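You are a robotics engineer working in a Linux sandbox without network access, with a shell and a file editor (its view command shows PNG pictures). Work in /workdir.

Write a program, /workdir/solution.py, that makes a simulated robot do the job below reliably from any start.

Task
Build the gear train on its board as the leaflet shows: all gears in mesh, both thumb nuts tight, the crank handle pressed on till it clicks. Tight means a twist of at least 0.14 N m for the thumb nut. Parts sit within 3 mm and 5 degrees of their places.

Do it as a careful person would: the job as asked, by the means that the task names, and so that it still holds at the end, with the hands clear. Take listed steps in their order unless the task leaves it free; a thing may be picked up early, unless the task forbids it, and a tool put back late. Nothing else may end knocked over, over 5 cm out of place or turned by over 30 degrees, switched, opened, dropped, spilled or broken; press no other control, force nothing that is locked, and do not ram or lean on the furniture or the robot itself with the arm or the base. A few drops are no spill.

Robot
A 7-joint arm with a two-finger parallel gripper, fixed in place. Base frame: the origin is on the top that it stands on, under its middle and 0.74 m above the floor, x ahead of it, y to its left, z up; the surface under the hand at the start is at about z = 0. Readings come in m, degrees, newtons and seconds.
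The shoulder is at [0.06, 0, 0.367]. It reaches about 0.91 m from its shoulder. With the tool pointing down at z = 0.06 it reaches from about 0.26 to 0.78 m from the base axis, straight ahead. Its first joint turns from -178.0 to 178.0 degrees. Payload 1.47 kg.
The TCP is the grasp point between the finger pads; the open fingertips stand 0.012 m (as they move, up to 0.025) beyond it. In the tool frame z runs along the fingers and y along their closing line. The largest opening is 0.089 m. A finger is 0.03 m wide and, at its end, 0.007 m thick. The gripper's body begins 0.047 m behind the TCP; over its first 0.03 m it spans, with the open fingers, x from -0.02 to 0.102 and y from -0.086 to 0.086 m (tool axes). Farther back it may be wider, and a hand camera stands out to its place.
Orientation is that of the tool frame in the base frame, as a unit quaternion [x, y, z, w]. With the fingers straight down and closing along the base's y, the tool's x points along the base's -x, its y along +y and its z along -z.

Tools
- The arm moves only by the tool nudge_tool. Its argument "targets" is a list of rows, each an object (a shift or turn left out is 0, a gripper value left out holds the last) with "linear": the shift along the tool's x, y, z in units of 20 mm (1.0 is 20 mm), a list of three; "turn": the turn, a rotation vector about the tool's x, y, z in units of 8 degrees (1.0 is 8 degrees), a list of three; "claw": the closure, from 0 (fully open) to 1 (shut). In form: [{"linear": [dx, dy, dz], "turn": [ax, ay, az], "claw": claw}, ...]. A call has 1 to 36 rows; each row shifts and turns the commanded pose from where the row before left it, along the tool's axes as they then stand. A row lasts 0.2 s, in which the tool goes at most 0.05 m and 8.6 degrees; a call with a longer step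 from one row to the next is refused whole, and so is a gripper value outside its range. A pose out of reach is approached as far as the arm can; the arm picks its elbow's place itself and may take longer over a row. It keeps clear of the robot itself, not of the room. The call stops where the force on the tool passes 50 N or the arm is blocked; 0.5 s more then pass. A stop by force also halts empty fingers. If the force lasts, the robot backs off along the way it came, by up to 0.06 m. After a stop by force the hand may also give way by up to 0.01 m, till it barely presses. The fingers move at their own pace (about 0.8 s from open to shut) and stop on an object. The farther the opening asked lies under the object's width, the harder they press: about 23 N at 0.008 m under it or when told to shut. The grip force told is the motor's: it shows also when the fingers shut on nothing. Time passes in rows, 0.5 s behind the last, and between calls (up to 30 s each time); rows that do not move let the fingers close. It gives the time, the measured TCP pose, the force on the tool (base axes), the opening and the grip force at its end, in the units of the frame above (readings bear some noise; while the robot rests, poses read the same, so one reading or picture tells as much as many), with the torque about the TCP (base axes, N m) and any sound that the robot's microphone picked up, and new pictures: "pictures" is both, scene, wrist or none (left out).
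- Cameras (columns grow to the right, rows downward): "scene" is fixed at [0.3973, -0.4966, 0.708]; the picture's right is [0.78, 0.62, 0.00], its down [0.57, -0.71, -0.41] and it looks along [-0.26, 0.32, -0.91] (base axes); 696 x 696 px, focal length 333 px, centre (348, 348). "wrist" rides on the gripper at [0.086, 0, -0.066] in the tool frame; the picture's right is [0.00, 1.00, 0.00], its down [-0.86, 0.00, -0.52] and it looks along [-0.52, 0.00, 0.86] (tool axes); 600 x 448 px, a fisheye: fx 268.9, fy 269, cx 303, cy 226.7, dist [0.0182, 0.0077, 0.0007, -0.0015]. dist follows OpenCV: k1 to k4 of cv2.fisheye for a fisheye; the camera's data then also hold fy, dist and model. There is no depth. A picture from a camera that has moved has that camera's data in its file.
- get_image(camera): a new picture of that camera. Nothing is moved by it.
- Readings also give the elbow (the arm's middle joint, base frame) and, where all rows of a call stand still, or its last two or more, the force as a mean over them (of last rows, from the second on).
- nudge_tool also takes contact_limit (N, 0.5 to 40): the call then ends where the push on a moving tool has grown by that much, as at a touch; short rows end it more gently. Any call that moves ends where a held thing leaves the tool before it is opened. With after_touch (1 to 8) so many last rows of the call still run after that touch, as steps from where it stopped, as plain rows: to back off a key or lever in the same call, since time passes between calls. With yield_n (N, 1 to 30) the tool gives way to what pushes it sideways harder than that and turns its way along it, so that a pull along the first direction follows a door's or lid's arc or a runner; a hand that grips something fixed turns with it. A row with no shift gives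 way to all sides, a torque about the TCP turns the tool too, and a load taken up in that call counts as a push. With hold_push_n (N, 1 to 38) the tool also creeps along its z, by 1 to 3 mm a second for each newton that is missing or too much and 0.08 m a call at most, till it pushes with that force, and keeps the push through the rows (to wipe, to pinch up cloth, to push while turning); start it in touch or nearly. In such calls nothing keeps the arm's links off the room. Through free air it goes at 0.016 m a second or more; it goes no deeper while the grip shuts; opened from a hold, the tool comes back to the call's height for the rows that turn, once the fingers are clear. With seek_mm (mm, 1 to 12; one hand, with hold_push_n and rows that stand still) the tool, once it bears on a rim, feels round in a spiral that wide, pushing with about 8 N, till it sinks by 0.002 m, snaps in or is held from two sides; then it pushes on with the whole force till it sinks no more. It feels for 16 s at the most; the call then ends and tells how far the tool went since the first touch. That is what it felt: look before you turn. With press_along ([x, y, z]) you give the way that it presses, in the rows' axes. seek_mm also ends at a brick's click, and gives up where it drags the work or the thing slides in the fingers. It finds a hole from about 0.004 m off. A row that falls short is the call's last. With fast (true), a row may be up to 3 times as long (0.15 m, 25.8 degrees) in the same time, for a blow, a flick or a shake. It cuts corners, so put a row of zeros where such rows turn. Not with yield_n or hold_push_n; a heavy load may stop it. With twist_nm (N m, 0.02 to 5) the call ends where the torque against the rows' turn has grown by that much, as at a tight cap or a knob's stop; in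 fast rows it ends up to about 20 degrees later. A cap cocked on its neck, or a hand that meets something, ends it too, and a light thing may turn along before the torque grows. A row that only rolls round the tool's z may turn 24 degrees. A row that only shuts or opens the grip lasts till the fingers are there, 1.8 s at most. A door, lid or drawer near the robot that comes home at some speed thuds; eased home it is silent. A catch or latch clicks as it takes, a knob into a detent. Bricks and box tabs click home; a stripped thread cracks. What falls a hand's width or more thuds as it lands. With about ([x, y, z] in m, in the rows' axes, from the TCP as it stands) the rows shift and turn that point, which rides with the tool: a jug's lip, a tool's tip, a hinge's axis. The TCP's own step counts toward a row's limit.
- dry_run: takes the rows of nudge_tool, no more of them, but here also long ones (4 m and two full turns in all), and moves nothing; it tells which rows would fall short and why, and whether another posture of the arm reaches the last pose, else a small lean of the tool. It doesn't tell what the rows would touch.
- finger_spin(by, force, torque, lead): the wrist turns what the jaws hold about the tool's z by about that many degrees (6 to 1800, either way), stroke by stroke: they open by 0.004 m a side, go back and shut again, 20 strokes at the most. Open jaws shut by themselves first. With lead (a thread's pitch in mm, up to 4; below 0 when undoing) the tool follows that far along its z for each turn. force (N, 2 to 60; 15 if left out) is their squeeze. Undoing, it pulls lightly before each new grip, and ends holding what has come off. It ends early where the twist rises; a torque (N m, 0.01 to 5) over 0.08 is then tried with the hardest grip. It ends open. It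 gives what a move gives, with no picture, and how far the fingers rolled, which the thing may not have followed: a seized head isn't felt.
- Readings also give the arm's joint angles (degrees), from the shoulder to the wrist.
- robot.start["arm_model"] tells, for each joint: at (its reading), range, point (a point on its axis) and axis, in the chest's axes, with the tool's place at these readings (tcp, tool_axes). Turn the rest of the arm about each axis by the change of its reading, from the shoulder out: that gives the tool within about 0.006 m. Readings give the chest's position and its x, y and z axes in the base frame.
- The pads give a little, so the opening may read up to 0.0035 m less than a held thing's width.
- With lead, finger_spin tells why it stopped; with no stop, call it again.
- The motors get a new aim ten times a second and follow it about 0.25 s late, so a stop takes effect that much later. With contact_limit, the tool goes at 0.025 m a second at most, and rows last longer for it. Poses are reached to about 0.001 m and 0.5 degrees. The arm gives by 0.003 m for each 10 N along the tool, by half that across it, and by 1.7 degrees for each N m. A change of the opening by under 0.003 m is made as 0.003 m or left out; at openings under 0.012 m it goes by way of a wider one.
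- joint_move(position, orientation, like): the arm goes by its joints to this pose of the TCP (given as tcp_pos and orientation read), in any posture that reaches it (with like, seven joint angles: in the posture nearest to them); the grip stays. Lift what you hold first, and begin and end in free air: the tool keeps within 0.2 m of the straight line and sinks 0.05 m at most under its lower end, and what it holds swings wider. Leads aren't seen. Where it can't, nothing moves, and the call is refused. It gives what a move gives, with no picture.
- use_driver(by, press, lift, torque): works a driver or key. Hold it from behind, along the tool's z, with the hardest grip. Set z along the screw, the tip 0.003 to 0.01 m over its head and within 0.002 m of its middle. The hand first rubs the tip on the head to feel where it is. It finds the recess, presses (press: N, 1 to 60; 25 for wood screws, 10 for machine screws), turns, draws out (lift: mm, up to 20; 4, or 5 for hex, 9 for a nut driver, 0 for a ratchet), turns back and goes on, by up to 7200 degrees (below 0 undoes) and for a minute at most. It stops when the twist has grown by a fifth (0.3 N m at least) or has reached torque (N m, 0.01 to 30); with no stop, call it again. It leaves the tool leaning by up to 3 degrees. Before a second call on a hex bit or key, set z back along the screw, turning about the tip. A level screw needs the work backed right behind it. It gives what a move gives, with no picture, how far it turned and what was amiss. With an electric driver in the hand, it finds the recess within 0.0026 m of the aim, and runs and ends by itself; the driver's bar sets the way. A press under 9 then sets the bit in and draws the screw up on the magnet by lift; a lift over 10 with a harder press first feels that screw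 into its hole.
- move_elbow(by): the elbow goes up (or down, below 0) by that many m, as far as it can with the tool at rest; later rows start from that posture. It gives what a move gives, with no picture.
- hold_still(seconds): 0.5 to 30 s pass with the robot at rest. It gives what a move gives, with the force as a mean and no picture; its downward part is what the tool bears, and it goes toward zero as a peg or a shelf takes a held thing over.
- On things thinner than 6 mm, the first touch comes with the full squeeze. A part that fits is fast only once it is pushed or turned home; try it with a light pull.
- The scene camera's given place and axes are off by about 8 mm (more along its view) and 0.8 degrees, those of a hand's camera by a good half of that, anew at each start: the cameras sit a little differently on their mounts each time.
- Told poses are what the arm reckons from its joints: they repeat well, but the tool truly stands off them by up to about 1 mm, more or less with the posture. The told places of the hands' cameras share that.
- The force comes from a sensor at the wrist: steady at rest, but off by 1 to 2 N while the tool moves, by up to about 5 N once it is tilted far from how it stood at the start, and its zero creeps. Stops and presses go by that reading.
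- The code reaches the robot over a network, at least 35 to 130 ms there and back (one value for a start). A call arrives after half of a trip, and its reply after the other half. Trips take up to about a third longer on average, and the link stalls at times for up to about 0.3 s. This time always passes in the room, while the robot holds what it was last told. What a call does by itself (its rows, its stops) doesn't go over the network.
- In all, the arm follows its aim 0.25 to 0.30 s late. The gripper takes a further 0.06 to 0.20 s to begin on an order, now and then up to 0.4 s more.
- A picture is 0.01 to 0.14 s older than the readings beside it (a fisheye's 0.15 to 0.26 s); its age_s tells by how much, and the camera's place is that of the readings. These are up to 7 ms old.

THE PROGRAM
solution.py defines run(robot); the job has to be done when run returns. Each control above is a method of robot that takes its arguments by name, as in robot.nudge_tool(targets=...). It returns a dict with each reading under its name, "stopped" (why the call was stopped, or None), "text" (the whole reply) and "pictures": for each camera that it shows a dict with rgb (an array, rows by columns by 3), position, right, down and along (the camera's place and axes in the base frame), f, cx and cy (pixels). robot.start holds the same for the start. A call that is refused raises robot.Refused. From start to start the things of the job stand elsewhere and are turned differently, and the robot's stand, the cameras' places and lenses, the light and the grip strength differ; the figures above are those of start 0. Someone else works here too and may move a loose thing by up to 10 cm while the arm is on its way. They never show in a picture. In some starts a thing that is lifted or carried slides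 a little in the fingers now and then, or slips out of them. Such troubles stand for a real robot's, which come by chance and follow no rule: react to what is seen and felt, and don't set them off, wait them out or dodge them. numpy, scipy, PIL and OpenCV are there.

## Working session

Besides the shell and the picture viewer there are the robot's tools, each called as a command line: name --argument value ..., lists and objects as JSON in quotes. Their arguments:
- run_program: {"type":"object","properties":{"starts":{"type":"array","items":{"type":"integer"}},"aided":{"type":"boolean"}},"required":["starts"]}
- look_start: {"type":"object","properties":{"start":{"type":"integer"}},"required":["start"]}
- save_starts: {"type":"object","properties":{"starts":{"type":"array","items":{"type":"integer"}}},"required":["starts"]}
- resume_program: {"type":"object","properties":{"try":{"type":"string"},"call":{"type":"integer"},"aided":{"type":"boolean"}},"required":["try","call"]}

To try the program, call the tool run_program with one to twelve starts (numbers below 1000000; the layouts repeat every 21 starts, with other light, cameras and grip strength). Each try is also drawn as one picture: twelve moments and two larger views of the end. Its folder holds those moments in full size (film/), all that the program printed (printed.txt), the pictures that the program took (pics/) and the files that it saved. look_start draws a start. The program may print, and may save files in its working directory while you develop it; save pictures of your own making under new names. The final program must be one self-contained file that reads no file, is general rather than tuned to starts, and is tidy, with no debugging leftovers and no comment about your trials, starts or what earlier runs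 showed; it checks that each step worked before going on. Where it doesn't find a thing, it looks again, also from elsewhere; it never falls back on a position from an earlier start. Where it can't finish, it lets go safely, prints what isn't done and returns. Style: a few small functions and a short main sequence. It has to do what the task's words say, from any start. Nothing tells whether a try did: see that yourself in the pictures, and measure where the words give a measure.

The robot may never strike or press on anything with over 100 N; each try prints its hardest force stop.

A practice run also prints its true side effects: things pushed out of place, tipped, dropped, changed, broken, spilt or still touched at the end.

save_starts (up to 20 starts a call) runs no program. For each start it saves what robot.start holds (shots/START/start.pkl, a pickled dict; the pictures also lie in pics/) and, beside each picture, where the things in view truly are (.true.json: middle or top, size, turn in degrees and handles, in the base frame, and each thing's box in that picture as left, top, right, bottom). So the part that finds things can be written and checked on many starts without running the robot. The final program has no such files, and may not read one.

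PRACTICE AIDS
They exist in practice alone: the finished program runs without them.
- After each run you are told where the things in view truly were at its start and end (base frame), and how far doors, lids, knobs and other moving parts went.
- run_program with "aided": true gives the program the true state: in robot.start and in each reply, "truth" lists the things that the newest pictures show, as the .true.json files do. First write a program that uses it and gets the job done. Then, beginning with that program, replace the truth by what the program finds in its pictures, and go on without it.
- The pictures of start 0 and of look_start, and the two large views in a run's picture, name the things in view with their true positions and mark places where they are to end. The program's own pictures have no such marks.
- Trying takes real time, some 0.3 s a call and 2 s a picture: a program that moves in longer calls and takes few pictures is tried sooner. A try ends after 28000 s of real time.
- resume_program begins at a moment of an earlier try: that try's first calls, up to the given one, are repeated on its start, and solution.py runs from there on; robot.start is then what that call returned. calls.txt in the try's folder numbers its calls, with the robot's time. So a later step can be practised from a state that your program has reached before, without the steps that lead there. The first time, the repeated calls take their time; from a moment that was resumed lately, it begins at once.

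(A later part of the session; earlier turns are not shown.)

```bash
cd /workdir && cat src/g_find.py src/h_detect.py
```

```text
# ---------------------------------------------------------------- finding the board

def plan_view(view, frame, low, high, cell):
    """The picture laid onto the plane of frame: colours, what is seen, and the points."""
    x, y = np.meshgrid(np.arange(low[0], high[0], cell), np.arange(low[1], high[1], cell))
    points = apply(frame, np.dstack([x, y, 0 * x]))
    seen = view.shows(points[::3, ::3], 3) & (apply(inv(view.pose), points[::3, ::3])[..., 2] > 0)
    return view.sample(view.project(points)), np.kron(seen, np.ones((3, 3), bool))[:len(x), :len(x[0])], points


def spot_board(views):
    """Poses at which the pictures show a grey slab with wood around it; the best first."""
    layers = []
    for view in views:
        colours, seen, points = plan_view(view, shift(z=BOARD_TOP), (-50, -800), (850, 800), 5)
        warmth = np.log((colours[..., 0] + 3) / (colours[..., 2] + 3))
        wood = np.percentile(warmth[seen & (colours.sum(-1) > 120)], 88)
        layers.append([seen & (warmth < wood - 0.35), seen & (abs(warmth - wood) < 0.25), seen])
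    grey, wooden, count = np.sum(layers, 0, np.float32)
    grey, wooden = grey / count.clip(1), wooden / count.clip(1)
    x, y = np.meshgrid(*[np.arange(-42, 43) * 5.0] * 2)
    best, yaws = np.zeros_like(grey), np.zeros_like(grey)
    for yaw in range(-180, 0, 3):
        c, s = np.cos(np.radians(yaw)), np.sin(np.radians(yaw))
        beyond = np.maximum(abs(c * x + s * y) - 169, abs(c * y - s * x) - 60)
        rim, ring = np.float32((beyond < 0) & (beyond > -20)), np.float32((beyond > 0) & (beyond < 25))
        score = cv2.filter2D(grey, -1, rim / rim.sum()) * cv2.filter2D(wooden, -1, ring / ring.sum())
        yaws[score > best], best = yaw, np.maximum(best, score)
    best[(points[..., 0] < 80) | (norm(points[..., :2], axis=-1) > 700)] = 0
    while best.max() > 0.2:
        i = np.unravel_index(best.argmax(), best.shape)
        pose = shift(*points[i][:2]) @ turn(z=yaws[i])
        print('spot', best[i], pose[:2, 3], heading(pose))  # DEV
        yield pose if apply(inv(pose), SHOULDER)[1] < 0 else pose @ turn(z=180)
        best[norm(points - points[i], axis=-1) < 200] = 0


def look_round(arm, board):
    """Pictures from all sides of the place where the board is thought to be."""
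    scene, (distance, azimuth) = Scene(board), polar(board)
    views = []
    for roll, height, lean in ((-120, 190, 0), (-60, 230, 0), (0, 170, 0), (0, 230, -20), (60, 230, 0), (120, 190, 0)):
        spot = shift(SHOULDER[0]) @ turn(z=azimuth) @ shift(max(distance, 270 - 3 * lean), 0, height)
        with contextlib.suppress(Trouble):
            travel(arm, scene, spot @ downward(roll, lean), 89)
            views.append(arm.look())
    return views


def calibrate(views):
    """Fits the board's pose together with the camera's mount; None where the pictures do not show the board."""
    for guess in itertools.islice(spot_board(views), 2):
        x, share = fit(lambda x: [(v, v.told @ motion(x[:6]), guess @ motion(x[6:]), board_edges) for v in views],
                       [6, 6, 8, 0.7, 0.7, 0.7, 8, 8, 0, 0, 0, 2], [14, 12, 10, 8, 6, 4, 3, 2, 1.5, 1.5])
        print('calibrate', round(share, 2), x, (guess @ motion(x[6:]))[:2, 3], heading(guess @ motion(x[6:])))  # DEV
        if share > 0.65:
            return guess @ motion(x[6:]), x[:6]
    return None


def find_board(arm):
    """The board's pose and the pictures that it was found in."""
    for guess in itertools.islice(spot_board([View(arm.robot.start["pictures"]["scene"])]), 3):
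        views = look_round(arm, guess)
        found = calibrate(views) if len(views) > 2 else None
        if found:
            board, arm.mount = found
            for i, v in enumerate(views): v.pose = v.told @ motion(arm.mount); keep(v, f'cal{i}')  # DEV
            return board, [View(view.lens, arm.mount, view.tool, view.opening) for view in views]
    raise Trouble("the board was not found")


# ---------------------------------------------------------------- finding the parts

# Colours as log(red / green), log(blue / green) and log brightness, all less those of the table's wood.
TINTS = {"yellow": (0, -1.05, 0.05), "orange": (0.75, -0.33, 0.3), "red": (0.92, 0, 0), "blue": (-0.45, 1.0, -0.1),
         "teal": (-0.87, 0.23, -0.2), "green": (-1.05, -0.2, -0.13),
         "white": (-0.15, 0.23, 0.18), "grey": (-0.13, 0.23, -0.25), "black": (-0.08, 0.13, -0.75)}
FAMILIES = {("wood",): (0, 0), ("white", "grey", "black"): (-0.13, 0.2), ("yellow",): (0, -0.7),
            ("red", "orange"): (0.6, -0.1), ("blue",): (-0.3, 0.8), ("teal", "green"): (-0.6, 0.03)}


def tint(colours):
    red, green, blue = np.moveaxis(np.log(colours + 8), -1, 0)
    return np.stack([red - green, blue - green, np.maximum(np.maximum(red, green), blue)], -1)


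def wood_tint(board, views):
    ring = apply(board, trace(oblong(0, 0, 400, 180), 4, 0)[:, :3])
    return np.median(np.vstack([tint(v.sample(v.project(ring)[None]))[0][v.shows(ring)] for v in views]), axis=0)


class Plan:
    """A picture laid onto the table, with each cell put into a family of colours."""
    CELL, REACH = 1.25, 260

    def __init__(self, scene, view):
        self.eye, self.low = view.pose[:3, 3], view.pose[:2, 3] + 100 * view.pose[:2, 2] - self.REACH
        colours, self.seen, self.points = plan_view(view, np.eye(4), self.low, self.low + 2 * self.REACH, self.CELL)
        self.tints = tint(colours) - np.float32(scene.wood)
        self.family = np.argmin([norm(self.tints[..., :2] - np.float32(hue), axis=-1) for hue in FAMILIES.values()], 0)
        wood = np.float32(self.seen & (self.family == 0))
        self.tints[..., 2] -= cv2.blur(self.tints[..., 2] * wood, (51, 51)) / (cv2.blur(wood, (51, 51)) + 1e-3)
        self.family[(self.family == 0) & (self.tints[..., 2] < -0.7)] = 1
        self.seen &= norm(self.points[..., :2] - self.eye[:2], axis=-1) < 1.4 * self.eye[2]
        self.seen[[0, -1]] = self.seen[:, [0, -1]] = False

    def mask(self, shape, pose, grow=0):
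        """The cells that a shape hides."""
        mask = np.zeros(self.seen.shape, np.uint8)
        for outline in shape.shadow(pose, self.eye):
            cv2.fillConvexPoly(mask, np.int32((outline - self.low) / self.CELL * 16), 1, shift=4)
        return cv2.dilate(mask, np.ones((2 * grow + 1,) * 2)) > 0

    def share(self, part, colour):
        """How much of a part's place is seen to have a colour."""
        shape = part.kind.shape
        rays = apply(part.pose, shape.middle + 0.8 * (shape.rims[:, :3] - shape.middle)) - self.eye
        cells = (self.eye[:2] - rays[:, :2] * self.eye[2] / rays[:, 2:].clip(max=-1) - self.low) / self.CELL
        family = np.float32(self.seen & (self.family == [colour in names for names in FAMILIES].index(True)))
        return cv2.remap(family, np.float32(cells)[None], None, cv2.INTER_NEAREST).mean()

    def blobs(self, family, known):
        """Outlines of the patches of a family of colours."""
        mask = cv2.morphologyEx(np.uint8(known & (self.family == family)), cv2.MORPH_CLOSE, np.ones((3, 3)))
        outlines = cv2.findContours(mask, cv2.RETR_CCOMP, cv2.CHAIN_APPROX_NONE)[0]
        cv2.fillPoly(mask, [o for o in outlines if 0 < cv2.contourArea(o, True) * self.CELL ** 2 < 450], 1)
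        mask = cv2.morphologyEx(mask, cv2.MORPH_OPEN, np.ones((3, 3)))
        outlines = cv2.findContours(mask, cv2.RETR_CCOMP, cv2.CHAIN_APPROX_NONE)[0]
        return [o for o in outlines if -12000 < cv2.contourArea(o, True) * self.CELL ** 2 < -150]

    def match(self, outline, known, part):
        """Slides a part to where its silhouette best covers a patch, and scores the overlap."""
        corner = outline.mean((0, 1)).round() - 80
        centre = self.low + (corner + 80) * self.CELL
        for _ in range(2):
            outlines = part.kind.shape.shadow(part.pose, self.eye)
            points = np.vstack(outlines)
            off = centre - (points.min(0) + points.max(0)) / 2
            part.frame = shift(*off * (1 - part.middle[2] / self.eye[2])) @ part.frame
        blob, stencil = np.zeros((160, 160), np.float32), np.zeros((132, 132), np.float32)
        cv2.fillPoly(blob, [np.int32(outline - corner)], 1)
        for points in outlines:
            cv2.fillConvexPoly(stencil, np.int32(((points + off - self.low) / self.CELL - corner - 14) * 16), 1, shift=4)
        window = cv2.warpAffine(known, np.c_[np.eye(2), -corner], (160, 160))
        both, shown = (cv2.matchTemplate(image, stencil, cv2.TM_CCORR) for image in (blob * window, window))
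        overlap = both / ((blob * window).sum() + (shown + stencil.sum()) / 2 - both + 1)
        y, x = np.unravel_index(overlap.argmax(), overlap.shape)
        part.frame = shift(*np.array([x - 14, y - 14]) * self.CELL * (1 - part.middle[2] / self.eye[2])) @ part.frame
        part.score = overlap.max()
        return part


def identify(scene, plan, known, outline, colours):
    """The part that best explains a patch."""
    blob = cv2.fillPoly(np.zeros(known.shape, np.uint8), [outline], 1)
    tints, area = plan.tints[blob > 0], blob.sum() * plan.CELL ** 2
    seen = np.r_[np.median(tints[:, :2], axis=0), np.percentile(tints[:, 2], 65)]
    spot = plan.points[blob > 0].mean(0)
    rim, ring = (cv2.dilate(blob, np.ones((size, size))) > blob for size in (5, 13))
    if (abs(apply(inv(scene.board), spot)[:2]) < SLAB.max(0)).all():
        spot[2] = BOARD_TOP
    elif (ring * known * (plan.family == 0)).sum() < 0.55 * (ring * known).sum():
        return None
    mixed = 1 - np.isin(plan.family[blob > 0], (0, list(FAMILIES).index(colours))).mean()
    flaw, parts = 0.7 * (1 - known[rim].mean()) + 1.5 * max(mixed - 0.22, 0), []
    for kind in KINDS.values():
        miss = norm((seen - TINTS[kind.colour]) * [1, 1, 1 if "grey" in colours else 0.3])
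        for lying, rest in enumerate(kind.rests if kind.colour in colours else ()):
            part = Part(kind, shift(*spot), lying)
            if 0.35 < area / plan.mask(kind.shape, part.pose).sum() / plan.CELL ** 2 < 2:
                for yaw in range(0, rest.period, 15 if rest.period > 60 else 60):
                    parts.append(plan.match(outline, known, Part(kind, shift(*spot) @ turn(z=yaw), lying)))
                    parts[-1].score -= flaw + 0.4 * max(miss - 0.15, 0) + 0.06 * (lying != (kind.name == "handle"))
                    parts[-1].seen = seen  # DEV
    return max(parts, key=lambda part: part.score, default=None)


def detect(scene, plan):
    """The loose parts that a picture shows."""
    known = plan.seen & ~plan.mask(PLATE, np.eye(4), 2)
    if len(scene.leaflets) == 1:
        known &= ~plan.mask(LEAFLET, scene.leaflets[0])
    for part in scene.built:
        known &= ~plan.mask(part.kind.shape, part.pose, 3)
    parts = []
    for family, colours in list(enumerate(FAMILIES))[1:]:
        here = np.float32(known & ~plan.mask(BOARD, scene.board, 2) if "grey" in colours else known)
        parts += [identify(scene, plan, here, outline, colours) for outline in plan.blobs(family, here > 0)]
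    return [part for part in parts if part and part.score > 0.5]


def observe(scene, view):
    """Brings the list of loose parts up to date with a picture."""
    plan = Plan(scene, view)
    scene.bare[scene.cells(plan.points[plan.seen & (plan.family == 0)])] = True
    found = detect(scene, plan)
    for part in found:
        part.score -= norm(part.middle - plan.eye) / 2000
    parts = found + [part for part in scene.loose if plan.share(part, "wood") < 0.6]
    scene.loose = []
    for part in sorted(parts, key=lambda part: -part.score):
        if all(norm(part.middle - other.middle) > other.kind.shape.width / 2 + 8
               or (part.kind is not other.kind and part.score > max(other.score - 0.1, 0.5)) for other in scene.loose):
            scene.loose.append(part)
    return found


def survey(arm, scene, kind=None):
    """Looks the table over, from where the hand is; with a kind, only till one of them is seen."""
    grid = scene.heights()
    spots = apply(scene.board, [(x, y, 0) for x in range(-570, 601, 90) for y in range(-300, 331, 90)])
    spots = spots[(grid[scene.cells(spots)] < 60) & (spots[:, 0] > -40) & (norm(spots - SHOULDER, axis=1) < 920)]
    while len(spots) and not any(part.kind is kind and part.score > 0.45 for part in scene.loose):
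        nearest = norm(spots - arm.pose[:3, 3], axis=1).argmin()
        aim = (spots[nearest] + spots[norm(spots - spots[nearest], axis=1) < 200].mean(0)) / 2
        view, spots = view_of(arm, scene, aim, 270), np.delete(spots, nearest, 0)
        if view:
            keep(view, 's')  # DEV
            observe(scene, view)
            around = spots[:, None] + np.insert(disc(55)[::6], 2, 0, axis=1)
            spots = spots[~(view.shows(around).all(1) & (norm(spots - view.pose[:3, 3], axis=1) < 330))]


def find_leaflet(scene):
    """Fits the leaflet's footprint to the place behind the board where no bare table was seen."""
    x, y = np.meshgrid(np.arange(-224, 225, 2.0), np.arange(-14, 160, 2.0))
    outside = np.float32(np.maximum(abs(x) - 210, -y) > 0)
    inside = np.float32(np.maximum(abs(x) - 210, -y) > -14) - outside
    x, y = np.meshgrid(np.arange(-334, 335, 2.0), np.arange(-114, 200, 2.0))
    results = []
    for frame in (scene.board @ shift(0, 222) @ turn(z=yaw) for yaw in range(-20, 21)):
        bare = np.float32(scene.bare[scene.cells(apply(frame, np.c_[x.ravel(), y.ravel(), 0 * x.ravel()]))])
        score = cv2.matchTemplate(bare.reshape(x.shape), outside / outside.sum() - inside / inside.sum(), cv2.TM_CCORR)
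        _, most, _, (column, row) = cv2.minMaxLoc(score)
        results.append((most, frame @ shift(2 * column - 110, 2 * row - 100)))
    score, pose = best(results)
    print('leaflet', score, (inv(scene.board) @ pose)[:2, 3], heading(inv(scene.board) @ pose))  # DEV
    if score > 0.4:
        scene.leaflets = [pose]


def look_over(arm):
    """Finds the board, the loose parts and the leaflet."""
    board, views = find_board(arm)
    scene = Scene(board, wood_tint(board, views))
    for view in views:
        observe(scene, view)
    survey(arm, scene)
    find_leaflet(scene)
    return scene


# ---------------------------------------------------------------- measuring

def refine(view, shape, base, tail, spread, reaches=(6, 4, 3, 2, 1.5), give=0.25):
    """Moves base so that the shape at base @ tail fits the picture; gives the share that fits and the new base.

    Blur and chamfers change how large a thing looks, so the fit may swell the shape by about give."""
    def model(x):
        swell = shift(*shape.middle) @ np.diag([1 + (x[6] - 0.08) / shape.radius] * 3 + [1]) @ shift(*-shape.middle)
        return [(view, view.pose, base @ motion(x) @ tail @ swell, shape.edges)]

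    x, share = fit(model, [*spread, give], reaches)
    refine.swell = x[6]  # DEV
    return share, base @ motion(x)


def best(results):
    return max(results, key=lambda result: result[0])


def measure(view, part, slack, rise, turned=60):
    """Fits a resting part to a picture; it may be off by slack sideways, by rise in height, and turned."""
    def merit(result):
        crown = refine(view, shape.crown, result[1], tail, [0.2, 0.2, 0.1, 0, 0, 0], [1.5, 1.5])[0] if shape.crown else 0
        return result[0] + crown / 2

    shape, tail, period = part.kind.shape, part.rest.pose, part.rest.period
    share, frame = refine(view, shape, part.frame, tail, [slack, slack, rise, 0, 0, 8 * (period > 60)])
    spread = [slack / 6, slack / 6, rise / 4, 0, 0, 3 * (period > 15)]
    if period == 60:
        frame = max((refine(view, shape, frame @ turn(z=yaw), tail, spread, [2, 1.5])
                     for yaw in range(1 - turned // 2, turned // 2, 4)), key=merit)[1]
    share, part.frame = refine(view, shape, frame, tail, spread, [2, 1.5])
    return share


def board_in(view, scene):
    """The small move that takes the board to where this picture shows it."""
    x, share = fit(lambda x: [(view, view.pose, scene.board @ motion(x), board_edges)], [1, 1, 0.5, 0, 0, 0.2], [4, 3, 2, 1.5])
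    print('    board', round(share, 2), x[:3])  # DEV
    return scene.board @ motion(x) @ inv(scene.board) if share > 0.25 else np.eye(4)


def hole_shows(view, handle, height):
    """Whether the handle's end at that height has a dark middle."""
    rings = [np.insert(disc(radius), 2, height, axis=1) for radius in (0.5, 1.5, 2.5, 5.5)]
    light = view.sample(view.project(apply(handle.pose, rings)))[..., :2].mean(-1)
    middle, rim = light[:3].min(), np.percentile(light[3], 30)
    print('    hole', height, middle / rim)  # DEV
    return middle < 0.8 * rim


def orient(arm, scene, handle):
    """Turns the frame of a lying handle so that its foot has the hole; tells whether a standing one is upside down."""
    if not handle.lying:
        view = arm.look()
        return measure(view, handle, 1, 0.5) > 0.3 and hole_shows(view, handle, HANDLE.top)
    for _ in range(2):
        view = view_of(arm, scene, handle.middle, 170, heading(handle.frame), 25)
        if view and measure(view, handle, 1, 0.5) > 0.3 and apply(inv(handle.frame), view.pose[:3, 3])[0] > 70:
            keep(view, 'hole', handle)  # DEV
            handle.frame = handle.frame @ turn(z=0 if hole_shows(view, handle, 0) else 180)
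            return False
        handle.frame = handle.frame @ turn(z=180)
    raise Trouble("the ends of the handle cannot be seen")


def locate(arm, scene, kind):
    """Finds a loose part of a kind and measures it from close by."""
    for attempt in range(10):
        if not any(part.kind is kind for part in scene.loose):
            survey(arm, scene, kind)
        guess = max((part for part in scene.loose if part.kind is kind), key=lambda part: part.score, default=None)
        if guess is None:
            break
        view = view_of(arm, scene, guess.middle, 170, polar(guess.frame)[1] + 110 * wrap(attempt, 3) if attempt else None)
        for part in observe(scene, view) if view else ():
            if part.kind is kind and norm(part.middle - guess.middle) < 30:
                share = measure(view, part, 3, 0.2)
                print('  located', kind.name, part.lying, 'score %.2f share %.2f' % (part.score, share), part.middle, heading(part.frame))  # DEV
                keep(view, 'near', part)  # DEV
                if share > 0.35:
                    return part
        for part in scene.loose:
            part.score -= 0.15 * (part.kind is kind and norm(part.middle - guess.middle) < 30)
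        scene.loose = [part for part in scene.loose if part.score > 0.25]
    raise Trouble(f"no {kind.name} was found")
```

```bash
cd /workdir && cat src/i_plan.py src/j_hand.py src/k_build.py devlog.py
```

```text
# ---------------------------------------------------------------- choosing grasps

PLAY = 11  # the fingers pass a part this much wider than they hold it
LEANS = sorted(range(-65, 50, 5), key=abs)
# The tool's pose at the pick and where it goes in from, the width held, and the part's pose in the tool's frame.
Grasp = collections.namedtuple("Grasp", "tool entry width inside")


def hold_pose(hold, yaw, lean):
    """The tool's pose in the frame that the part rests in."""
    aside = np.clip(lean / 2.5, -9, 9)
    edge = hold.floor + (17 - abs(aside)) * np.sin(np.radians(abs(lean)))
    return shift(hold.x, 0, edge) @ downward(yaw, lean) @ shift(-aside, 0, -fingertip(hold.width))


class Planner:
    """Rates poses of the hand by their room and by the arm's posture."""

    def __init__(self, scene):
        self.scene, self.grid, self.known = scene, scene.heights(), {}

    def short(self, tool, width, margin=2, tuck=0.0):
        """How much higher than the pose the hand has to stay."""
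        return max(0.4 - self.scene.gap(self.grid, tool, hand_points(round(width + PLAY), margin), tuck), 0)

    def cost(self, tool, width, hover, drop=0.0):
        """The cost of coming down to a pose by hover, and letting go at most drop above it."""
        key = (*np.round(tool[:3, 3] / 2), *np.round(tool[:3, :2].ravel() * 30), width)
            short = self.short(tool, width) if tool[2, 2] < -0.4 else np.inf
            self.known[key] = np.inf if short > drop else (
                short + sum(cost for margin, cost in ((5, 20), (10, 6)) if self.short(tool, width, margin) > short + 2)
                + max(strain(self.scene, self.grid, shift(z=up) @ tool) for up in (short, hover)) / 2
                + abs(wrap(heading(tool) - polar(tool)[1])) / 15)

    def goal(self, goals, inside, width, hover, drop):
        """The cheapest of the goals for a held part, with its cost."""
        return min(((self.cost(goal @ inv(inside), width, hover, drop), goal) for goal in goals), key=lambda c: c[0])

    def grasp(self, part, holds, goals, hover, drop, leans=LEANS):
        """The cheapest way to take a part to one of the goals, or None."""
        least, chosen = 200.0, None
        for lean, (rank, hold) in itertools.product(leans, enumerate(holds)):
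            for yaw in hold.yaws if abs(lean) + 15 * rank < least else ():
                tool = entry = part.frame @ hold_pose(hold, yaw, lean)
                cost = abs(lean) + 15 * rank + self.cost(tool, hold.width, 40)
                if cost == np.inf and polar(tool)[0] < 300 and not self.short(tool, hold.width, 2, 62):
                    entry = tool @ shift(z=-35)
                    cost = abs(lean) + 15 * rank + 30 + self.cost(entry, hold.width, 40) + strain(self.scene, self.grid, tool)
                if cost < least:
                    cost += self.goal(goals, inv(tool) @ part.pose, hold.width, hover, drop)[0]
                    if cost < least:
                        least, chosen = cost, Grasp(tool, entry, hold.width, inv(tool) @ part.pose)
        print('    grasp cost', round(least), chosen and (round(180 - tilt(chosen.tool)), round(wrap(heading(chosen.tool) - polar(chosen.tool)[1])), chosen.width))  # DEV
        return chosen


def free_spots(scene, kind, near):
    """Poses on bare table, within easy reach, at which a part could stand."""
    room = cv2.distanceTransform(np.uint8(cv2.morphologyEx(np.uint8(scene.bare), cv2.MORPH_CLOSE, np.ones((5, 5)))
                                          & (scene.heights() == 0)), cv2.DIST_L2, 3) * scene.CELL
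    spots = np.array([(SHOULDER[0] + r * np.cos(a), r * np.sin(a), 0)
                      for r in range(300, 600, 20) for a in np.radians(np.arange(-90, 91, 3))])
    room = room[scene.cells(spots)] - kind.shape.radius
    cost = (norm(spots - near, axis=1) / 4 + abs(norm(spots[:, :2] - SHOULDER[:2], axis=1) - 470) / 2
            + 4 * (65 - room).clip(0) + 1e6 * (room < 15))
    while cost.min() < 1e6:
        spot = spots[cost.argmin()]
        cost[norm(spots - spot, axis=1) < 70] = 1e6
        yield [shift(*spot) @ turn(z=yaw) for yaw in range(0, 360, 15)]


# ---------------------------------------------------------------- handling parts

class Held:
    """A part between the fingers; inside is its pose in the tool's frame."""

    def __init__(self, kind, inside, width):
        self.kind, self.inside, self.width = kind, inside, width

    def check(self, arm):
        if abs(arm.opening + 1 - self.width) > 3.5:
            raise Trouble(f"the {self.kind.name} is not in the fingers")

    def carry(self, arm, scene, goal, height, down_to=None):
        """Takes the part to that height over a goal."""
        tool = goal @ inv(self.inside)
        then = [] if down_to is None else between(shift(z=height) @ tool, shift(z=down_to) @ tool)
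        travel(arm, scene, shift(z=height) @ tool, None, apply(self.inside, self.kind.shape.rims[::3, :3]), then)
        self.check(arm)

    def measure(self, view):
        """Finds how the part sits in the fingers now; it may have slid or swung between the pads."""
        pads = view.tool @ shift(np.clip(self.inside[0, 3], -6, 6), 0, fingertip(self.width) - 6)
        shape, tail = self.kind.shape, inv(pads) @ view.tool @ self.inside
        share, base = refine(view, shape, pads, tail, [0.7, 0.4, 0.4, 0.5, 0.5, 2], (5, 3, 2, 1.5))
        results = [(share + 0.1 * (1 if norm((base - pads)[:3, 3]) < 1.2 else -1), base, refine.swell)]
        for swing in (0, -8, 8, -16, 16, -25, 25):
            share, base = refine(view, shape, pads @ turn(y=swing), tail, [1, 0.4, 3, 0.5, 4 if swing else 0.5, 2],
                                 (10, 7, 5, 3, 2, 1.5), 0.04)
            results.append((share - 0.1 * (swing != 0), base, refine.swell))
        share, base, swell = best(results)
        change = inv(self.inside) @ inv(view.tool) @ base @ tail  # DEV
        print('    in hand', np.array([r[0] for r in results]), (inv(view.tool) @ base @ tail - self.inside)[:3, 3], rotvec(inv(pads) @ base), 'swell %.2f' % swell, dev_truth(view, self.kind, base @ tail))  # DEV
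        keep(view, 'held', (self.kind.name, view.tool @ self.inside, base @ tail))  # DEV
        if share > 0.25:
            self.inside = inv(view.tool) @ base @ tail


def pick(arm, scene, part, grasp):
    above = shift(z=max(part.middle[2] * 2 - grasp.entry[2, 3] + 32, 15)) @ grasp.entry
    way = between(above, grasp.entry, 2.5) + between(grasp.entry, grasp.tool, 2.5)
    travel(arm, scene, above, grasp.width + PLAY, then=way[::-6][::-1])
    arm.settle(above)
    slack = arm.goal @ inv(above)
    if not arm.follow([slack @ pose for pose in way], contact_limit=8) and norm((arm.pose - grasp.tool)[:3, 3]) > 2.5:
        say(arm, '    pick stopped')  # DEV
        scene.barred.append(grasp.entry)
        arm.follow([grasp.entry] * (arm.pose[2, 3] < grasp.entry[2, 3]) + [above])
        raise Trouble(f"something is in the way of the {part.kind.name}")
    arm.grip(0)
    say(arm, '    gripped')  # DEV
    inside = inv(arm.pose) @ part.pose
    inside[1, 3] = grasp.inside[1, 3]
    arm.held = Held(part.kind, inside, grasp.width)
    arm.follow(between(arm.goal, grasp.entry, 6) + between(grasp.entry, shift(z=12) @ grasp.entry, 6))
    arm.held.check(arm)
    scene.loose = [other for other in scene.loose if norm(other.middle - part.middle) > 15]


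def lower(arm, height, step=1.0):
    """Brings the held part's foot down to a height; gives what is left after a touch."""
    if (arm.pose @ arm.held.inside)[2, 3] > height:
        arm.rise(height - (arm.pose @ arm.held.inside)[2, 3], step, contact_limit=5 + step)
    left = (arm.pose @ arm.held.inside)[2, 3] - height
    say(arm, '    lowered to %.1f, left %.1f' % (height, left))  # DEV
    arm.held.check(arm)
    return left


def release(arm):
    arm.grip(arm.held.width + PLAY)
    arm.held = None
    arm.rise(25, 8)


def set_down(arm, scene, frames, lying=False):
    """Puts the held part on the table at the handiest of the frames."""
    held, planner = arm.held, Planner(scene)
    rest = held.kind.rests[lying].pose
    cost, goal = planner.goal([frame @ rest for frame in frames], held.inside, held.width, 40, 20)
    if cost == np.inf:
        raise Trouble(f"the {held.kind.name} cannot be set down there")
    held.carry(arm, scene, goal, 25, 0)
    lower(arm, goal[2, 3] + planner.short(goal @ inv(held.inside), held.width) - 0.3, 1.5)
    release(arm)
    scene.loose.append(Part(held.kind, goal @ inv(rest), lying, 0.9))


def let_go(arm, scene):
    """Frees the hand after a mishap; what it still holds is stood on the table."""
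    if arm.held and arm.opening > 3:
        arm.held.width = arm.opening + 1
        for goals in itertools.islice(free_spots(scene, arm.held.kind, arm.pose[:3, 3]), 6):
            with contextlib.suppress(Trouble):
                return set_down(arm, scene, goals)
        with contextlib.suppress(Trouble):
            lower(arm, 0)
        release(arm)
    arm.held = None


def restand(arm, scene, part, inverted=False):
    """Stands a part upright on a free spot; if it is badly placed for that, it is laid there the right way first."""
    planner, holds = Planner(scene), part.rest.holds
    spots = list(itertools.islice(free_spots(scene, part.kind, part.middle), 3))
    drop = 3 if part.kind.shape.top > 20 else 18
    for frames in spots * (not inverted):
        grasp = planner.grasp(part, holds[:2] if part.lying else holds, frames, 40, drop)
        if grasp:
            pick(arm, scene, part, grasp)
            return set_down(arm, scene, frames)
    for frames in spots * (part.lying or inverted):
        rest = part.kind.rests[True]
        handy = [frame for frame in frames[::2] if inverted
                 or planner.grasp(Part(part.kind, frame, True), holds[:2], frames, 40, drop, (-60, 30))]
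        grasp = handy and planner.grasp(part, holds, [frame @ rest.pose for frame in handy], 40, 8)
        if grasp:
            pick(arm, scene, part, grasp)
            return set_down(arm, scene, handy, True)
    raise Trouble(f"the {part.kind.name} cannot be grasped where it is")


# ---------------------------------------------------------------- building

# A part goes onto a shaft with its foot at a height, turned to about yaw, so that it suits its mate.
Step = collections.namedtuple("Step", "name shaft foot yaw mate", defaults=(0.0, None))
STEPS = (Step("short spacer", 2, 21), Step("medium spacer", 3, 21), Step("long spacer", 4, 21),
         Step("pinion", 0, 21), Step("blue gear", 1, 21, 42, "pinion"), Step("red gear", 2, 32.5, 37, "blue gear"),
         Step("green gear", 3, 44, 39, "red gear"), Step("output gear", 4, 55.5, 2, "green gear"),
         Step("medium spacer", 1, 43), Step("short spacer", 2, 54.5), Step("bridge bar", 2, 66),
         Step("thumb nut", 1, 76.5), Step("thumb nut", 3, 76.5),
         Step("crank", 0, 68, 180, "pinion"), Step("handle", 0, 77, 0, "crank"),
         Step("pointer", 4, 67.5, 0, "output gear"))


def built(scene, name):
    return next(part for part in scene.built if part.kind.name == name)


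def seats(scene, step):
    """The poses that the part may end in, and how far above them it starts to go on."""
    yaw, seat, top = step.yaw, scene.shaft(step.shaft, step.foot), SHAFT_TOPS[step.shaft]
    if step.mate:
        mate = built(scene, step.mate)
        turned = heading(inv(scene.board) @ mate.pose)
        if step.name == "handle":
            seat, top = seat @ turn(z=turned) @ shift(29.3), 89
        elif step.name.endswith("gear"):
            yaw += wrap(6 - 0.4 * turned - yaw, 12)
        else:
            yaw, top = yaw + wrap(turned - yaw, 60), 79.5
    top = max(SHAFT_TOPS) if step.name == "bridge bar" else top
    return [seat @ turn(z=yaw + more) for more in range(0, 360, KINDS[step.name].rests[0].period)], top - step.foot


def inspect(arm, scene, part):
    """Looks at a part on the board, from more sides unless it is seen in its place; gives the part as it was seen."""
    seen = None
    for side in (90, -90, 0):
        view = view_of(arm, scene, part.middle, 170, heading(scene.board) + side, 5)
        if view:
            view.pose = inv(board_in(view, scene)) @ view.pose
            trials = [Part(part.kind, shift(z=lift) @ part.frame) for lift in (0, 5, 10, 16)]
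            results = [(measure(view, trial, 0.1, 1.5, 60 if part.kind.shape is NUT else 10), trial) for trial in trials]
            share, found = best([(0, part)] + [result for result in results if result[1].frame[2, 3] > part.frame[2, 3] - 2.5])
            print('  inspected', part.kind.name, 'share %.2f' % share, (inv(part.frame) @ found.frame)[:3, 3], 'yaw %.1f' % heading(inv(scene.board) @ found.frame), dev_truth(view, part.kind, found.pose))  # DEV
            keep(view, 'seat', found)  # DEV
            seen = found if share > 0.45 else seen
            if seen and seen.frame[2, 3] < part.frame[2, 3] + 2.2:
                break
    return seen


def align(arm, scene, step, goals, depth):
    """Brings the held part just over its shaft by the picture; gives its seat and how low the hand can take it."""
    held, planner, moved = arm.held, Planner(scene), np.inf
    for _ in range(4):
        cost, goal = planner.goal(goals, held.inside, held.width, depth + 12, max(depth - 8, 0))
        tool = goal @ inv(held.inside)
        if cost == np.inf or arm.opening > held.width + 1.3 or (step.name == "thumb nut" and tilt(tool) < 176):
            break
        short = planner.short(tool, held.width)
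        if moved < 3:
            arm.settle(shift(z=depth + 2) @ offset @ tool)
            return goal, short
        held.carry(arm, scene, goal, depth + 12, short)
        view, before = arm.look(), held.inside
        held.check(arm)
        held.measure(view)
        offset, moved = board_in(view, scene), max(norm(rotvec(inv(before) @ held.inside)) / 2, norm((before - held.inside)[:3, 3]))
    raise Trouble(f"the {step.name} has slid in the fingers")


def feel(arm, push):
    """Feels round for the hole and pushes the held part down as far as it goes."""
    down = (inv(arm.pose)[:3, :3] @ [0, 0, -1]).tolist()
    arm.follow([arm.goal] * 3, hold_push_n=push, seek_mm=3, press_along=down)
    say(arm, '    felt')  # DEV
    arm.goal = arm.pose


def enter(arm, scene, step):
    """Starts the held part onto its shaft; gives its seat and how low the hand can take it."""
    goals, depth = seats(scene, step)
    way = 2.5 if step.name == "thumb nut" else min(depth - 3, 8)
    for attempt in range(3):
        goal, short = align(arm, scene, step, goals, depth)
        height = goal[2, 3] + depth - way
        left = lower(arm, height)
        if left > 1.5 and attempt:
            feel(arm, 4)
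            left = (arm.pose @ arm.held.inside)[2, 3] - height
        if left < 1.5:
            return goal, goal[2, 3] + short
        arm.rise(8, 3)
    raise Trouble(f"the {step.name} does not go onto its shaft")


def twist(arm, angle):
    """Turns the held part about its shaft."""
    axis = shift(*(arm.pose @ arm.held.inside)[:3, 3])
    arm.move(axis @ turn(z=angle) @ inv(axis) @ arm.goal)


def slide_down(arm, step, height):
    """Takes the held part down its shaft, turning it to and fro where it catches; tells whether it got there."""
    lower(arm, height + (12 if step.name.endswith(("gear", "bar")) else 4), 2.5)
    for angle in (3, -6, 9, -12, 6):
        if lower(arm, height) < 1.5:
            return True
        if step.name in ("handle", "bridge bar"):
            break
        twist(arm, angle)
    return False


def tighten(arm):
    """Sets the held nut on its thread and spins it down until it is tight."""
    lower(arm, (arm.pose @ arm.held.inside)[2, 3] - 4, 0.7)
    for _ in range(6):
        arm.read(arm.robot.finger_spin(by=1800, lead=1.25, torque=0.2))
        say(arm, '    spun')  # DEV
        arm.goal = arm.pose
        if arm.opening < arm.held.width - 3:
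            break
        if "rose to the torque" in arm.reply["text"]:
            return True
    release(arm)
    raise Trouble("the thumb nut does not get tight")


def press(arm, scene, spot, forces):
    """Presses on a spot with the leading edge of the shut fingertips, harder each time till something snaps."""
    planner, tools = Planner(scene), []
    corners = np.insert(oblong(0, 0, 29, 13), 2, fingertip(0), axis=1)
    for lean, yaw in itertools.product(LEANS[:13], range(0, 360, 15)):
        tool = downward(heading(spot) + yaw, lean)
        tips = apply(tool, corners)
        edge = tips[tips @ spot[:3, 2] < (tips @ spot[:3, 2]).min() + 0.3].mean(0)
        tool = shift(*spot[:3, 3] - edge + [0, 0, 5]) @ tool
        tools.append((-planner.cost(tool, 0, 20) - abs(lean) - 8 * (yaw % 90 > 0), tool))
    tool = best(tools)[1]
    travel(arm, scene, shift(z=8) @ tool, 0, then=between(tool, shift(z=-10) @ tool))
    for force in forces:
        arm.settle(tool)
        arm.move(shift(z=-22) @ arm.goal, 0.7, contact_limit=force)
        say(arm, '    pressed %d lean %.0f yaw %.0f' % (force, 180 - tilt(tool), wrap(heading(tool) - heading(spot))))  # DEV
        arm.move(tool, 2)
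        if arm.clicked:
            break


def snap_on(arm, scene):
    """Presses the handle till it clicks.  That tips the crank on its hexagon, so the crank is pressed level again."""
    crank = built(scene, "crank").frame
    for x in (31, 33.5, 28.5):
        if not arm.clicked:
            press(arm, scene, crank @ shift(x, 0, 37) @ turn(y=9), (24, 36))
    press(arm, scene, crank @ shift(-8, 0, 11), (8,))
    return arm.clicked


def straight_grasp(scene, step, part):
    """A grasp with which the part can go straight to its place, or None."""
    goals, depth = seats(scene, step)
    leans = [0] if step.name == "thumb nut" else [lean for lean in LEANS if abs(lean) <= 35]
    return Planner(scene).grasp(part, part.rest.holds[:1], goals, depth + 12, max(depth - 9, 0), leans)


def fetch(arm, scene, step):
    """Picks up the step's part so that it can be put on; one that lies badly is stood up elsewhere first."""
    for _ in range(5):
        part = locate(arm, scene, KINDS[step.name])
        inverted = step.name == "handle" and orient(arm, scene, part)
        grasp = not (part.lying or inverted) and straight_grasp(scene, step, part)
        if grasp:
            return pick(arm, scene, part, grasp)
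        restand(arm, scene, part, inverted)
    raise Trouble(f"the {step.name} cannot be held the right way")


def install(arm, scene, step):
    """Does one step of the leaflet and checks it; a part that sits too high is taken up and put on again."""
    if step.mate and not step.name.endswith("gear"):
        mate = built(scene, step.mate)
        mate.frame = mate.frame @ turn(z=heading(inv(mate.frame) @ (inspect(arm, scene, mate) or mate).frame))
    fetch(arm, scene, step)
    arm.clicked = False
    for _ in range(3):
        seat, height = enter(arm, scene, step)
        felt = tighten(arm) if step.name == "thumb nut" else slide_down(arm, step, height)
        if step.name == "crank" and felt:
            angle = np.clip(wrap(step.yaw - heading(inv(scene.board) @ seat)), -8, 8)
            twist(arm, angle)
            seat = seat @ turn(z=angle)
        release(arm)
        part = Part(KINDS[step.name], seat)
        scene.built.append(part)
        if step.name == "handle" and snap_on(arm, scene):
            return
        found = inspect(arm, scene, part) or (felt and part)
        if found and found.frame[2, 3] < seat[2, 3] + 2.2 and step.name != "handle":
            part.frame = seat @ turn(z=heading(inv(seat) @ found.frame))
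            return
        scene.built.remove(part)
        grasp = found and straight_grasp(scene, step, found)
        if not grasp:
            break
        pick(arm, scene, found, grasp)
    raise Trouble(f"the {step.name} is not in its place")


def persist(arm, scene, step):
    """Tries a step till it is done; tells whether it is."""
    for attempt in range(8):
        scene.barred = scene.barred if attempt % 4 else []
        print('STEP', step.name, step.shaft, attempt, 't', arm.reply['time_s']); dev_state(arm, scene)  # DEV
        try:
            install(arm, scene, step)
            return True
        except (Trouble, arm.robot.Refused) as trouble:
            print(f"Setback: {trouble}")
            say(arm, '   ')  # DEV
            let_go(arm, scene)
    return False


def run(robot):
    dev_start(robot)  # DEV
    arm, todo = Arm(robot), list(STEPS)
    with contextlib.suppress(Trouble, robot.Refused):
        scene = look_over(arm)
        while todo and persist(arm, scene, todo[0]):
            todo.pop(0)
        travel(arm, scene, scene.home(), 89)
    print("Not done: " + ", ".join(step.name for step in todo) if todo else "The gear train is built.")
    dev_end(arm, scene)  # DEV


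# ---------------------------------------------------------------- DEV ONLY
import json as _json, time as _time
from PIL import Image as _Image
np.set_printoptions(precision=2, suppress=True, linewidth=200)
def say(arm, tag=''):
    r = arm.reply
    extra = [l for l in r['text'].split('\n') if l.split(':')[0] not in ('time_s','tcp_pos','orientation','wrist_force','wrist_torque','grip_width','finger_force','joint angles','elbow','chest position','chest axes') and not l.startswith('joints allow') and 'picture' not in l]
    e = inv(arm.goal) @ arm.pose
    print(tag, 't', r['time_s'], 'p', arm.pose[:3, 3], 'e', e[:3, 3], rotvec(e).round(1), 'F', r['wrist_force'], 'T', r['wrist_torque'], 'w', round(arm.opening, 1), r['finger_force'], 'q', np.round(arm.joints).astype(int).tolist(), '|', ' / '.join(extra))
_N=[0]
def keep(view, tag, what=None):
    c = {k: (v.tolist() if hasattr(v, 'tolist') else v) for k, v in view.lens.items() if k != 'rgb'}
    _N[0]+=1; name='x_%03d_%s'%(_N[0],tag)
    _Image.fromarray(view.lens['rgb']).save(name+'.png')
    if view.tool is not None:
        c['tcp'] = (view.tool[:3, 3] / 1000).tolist(); c['quat'] = Rotation.from_matrix(view.tool[:3, :3]).as_quat().tolist(); c['grip'] = view.opening / 1000
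    if isinstance(what, Part): what=(what.kind.name, what.pose)
    if what: c['what']=[what[0]]+[p.tolist() for p in what[1:]]
    c['pose'] = view.pose.tolist()
    _json.dump(c, open(name+'.json', 'w'))
    if what: print('      ->',name)
def dev_start(robot):
    import sys
    global _out,_robot
    class _R: last_truth=None
    _robot=_R(); _read=Arm.read
    def read(self,reply):
        if reply.get('truth'): _robot.last_truth=reply['truth']
        _read(self,reply)
    Arm.read=read
    _out=sys.stdout; sys.stdout=open('log.txt','w',buffering=1)
def dev_state(arm, scene):
    import pickle
    _N[0]+=0
    pickle.dump(dict(t=arm.reply['time_s'],mount=arm.mount,board=scene.board,leaflets=scene.leaflets,wood=scene.wood,bare=np.packbits(scene.bare),loose=[(p.kind.name,p.frame,p.lying,p.score) for p in scene.loose],built=[(p.kind.name,p.frame) for p in scene.built]),open('state_%04d.pkl'%arm.reply['time_s'],'wb'))
def dev_end(arm, scene):
    import sys
    sys.stdout.flush(); sys.stdout=_out
    L=open('log.txt').read().split('\n')
    print('built',len(scene.built),'|',' | '.join(l[:70] for l in L if l.startswith(('Setback','Not done')))[:600])
def dev_truth(view, kind, pose):
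    T=_robot.last_truth
    if not T: return ''
    T=T['things'] if isinstance(T,dict) else T
    c=apply(pose,kind.shape.middle)
    t=min(T,key=lambda t:norm(np.multiply(t['centre'],1000)-c))
    return 'TRUE-fit %s tilt %s/%.0f'%((view.tool[:3,:3].T@(np.multiply(t['centre'],1000)-c)).round(1),t['tilt'],tilt(pose))
```

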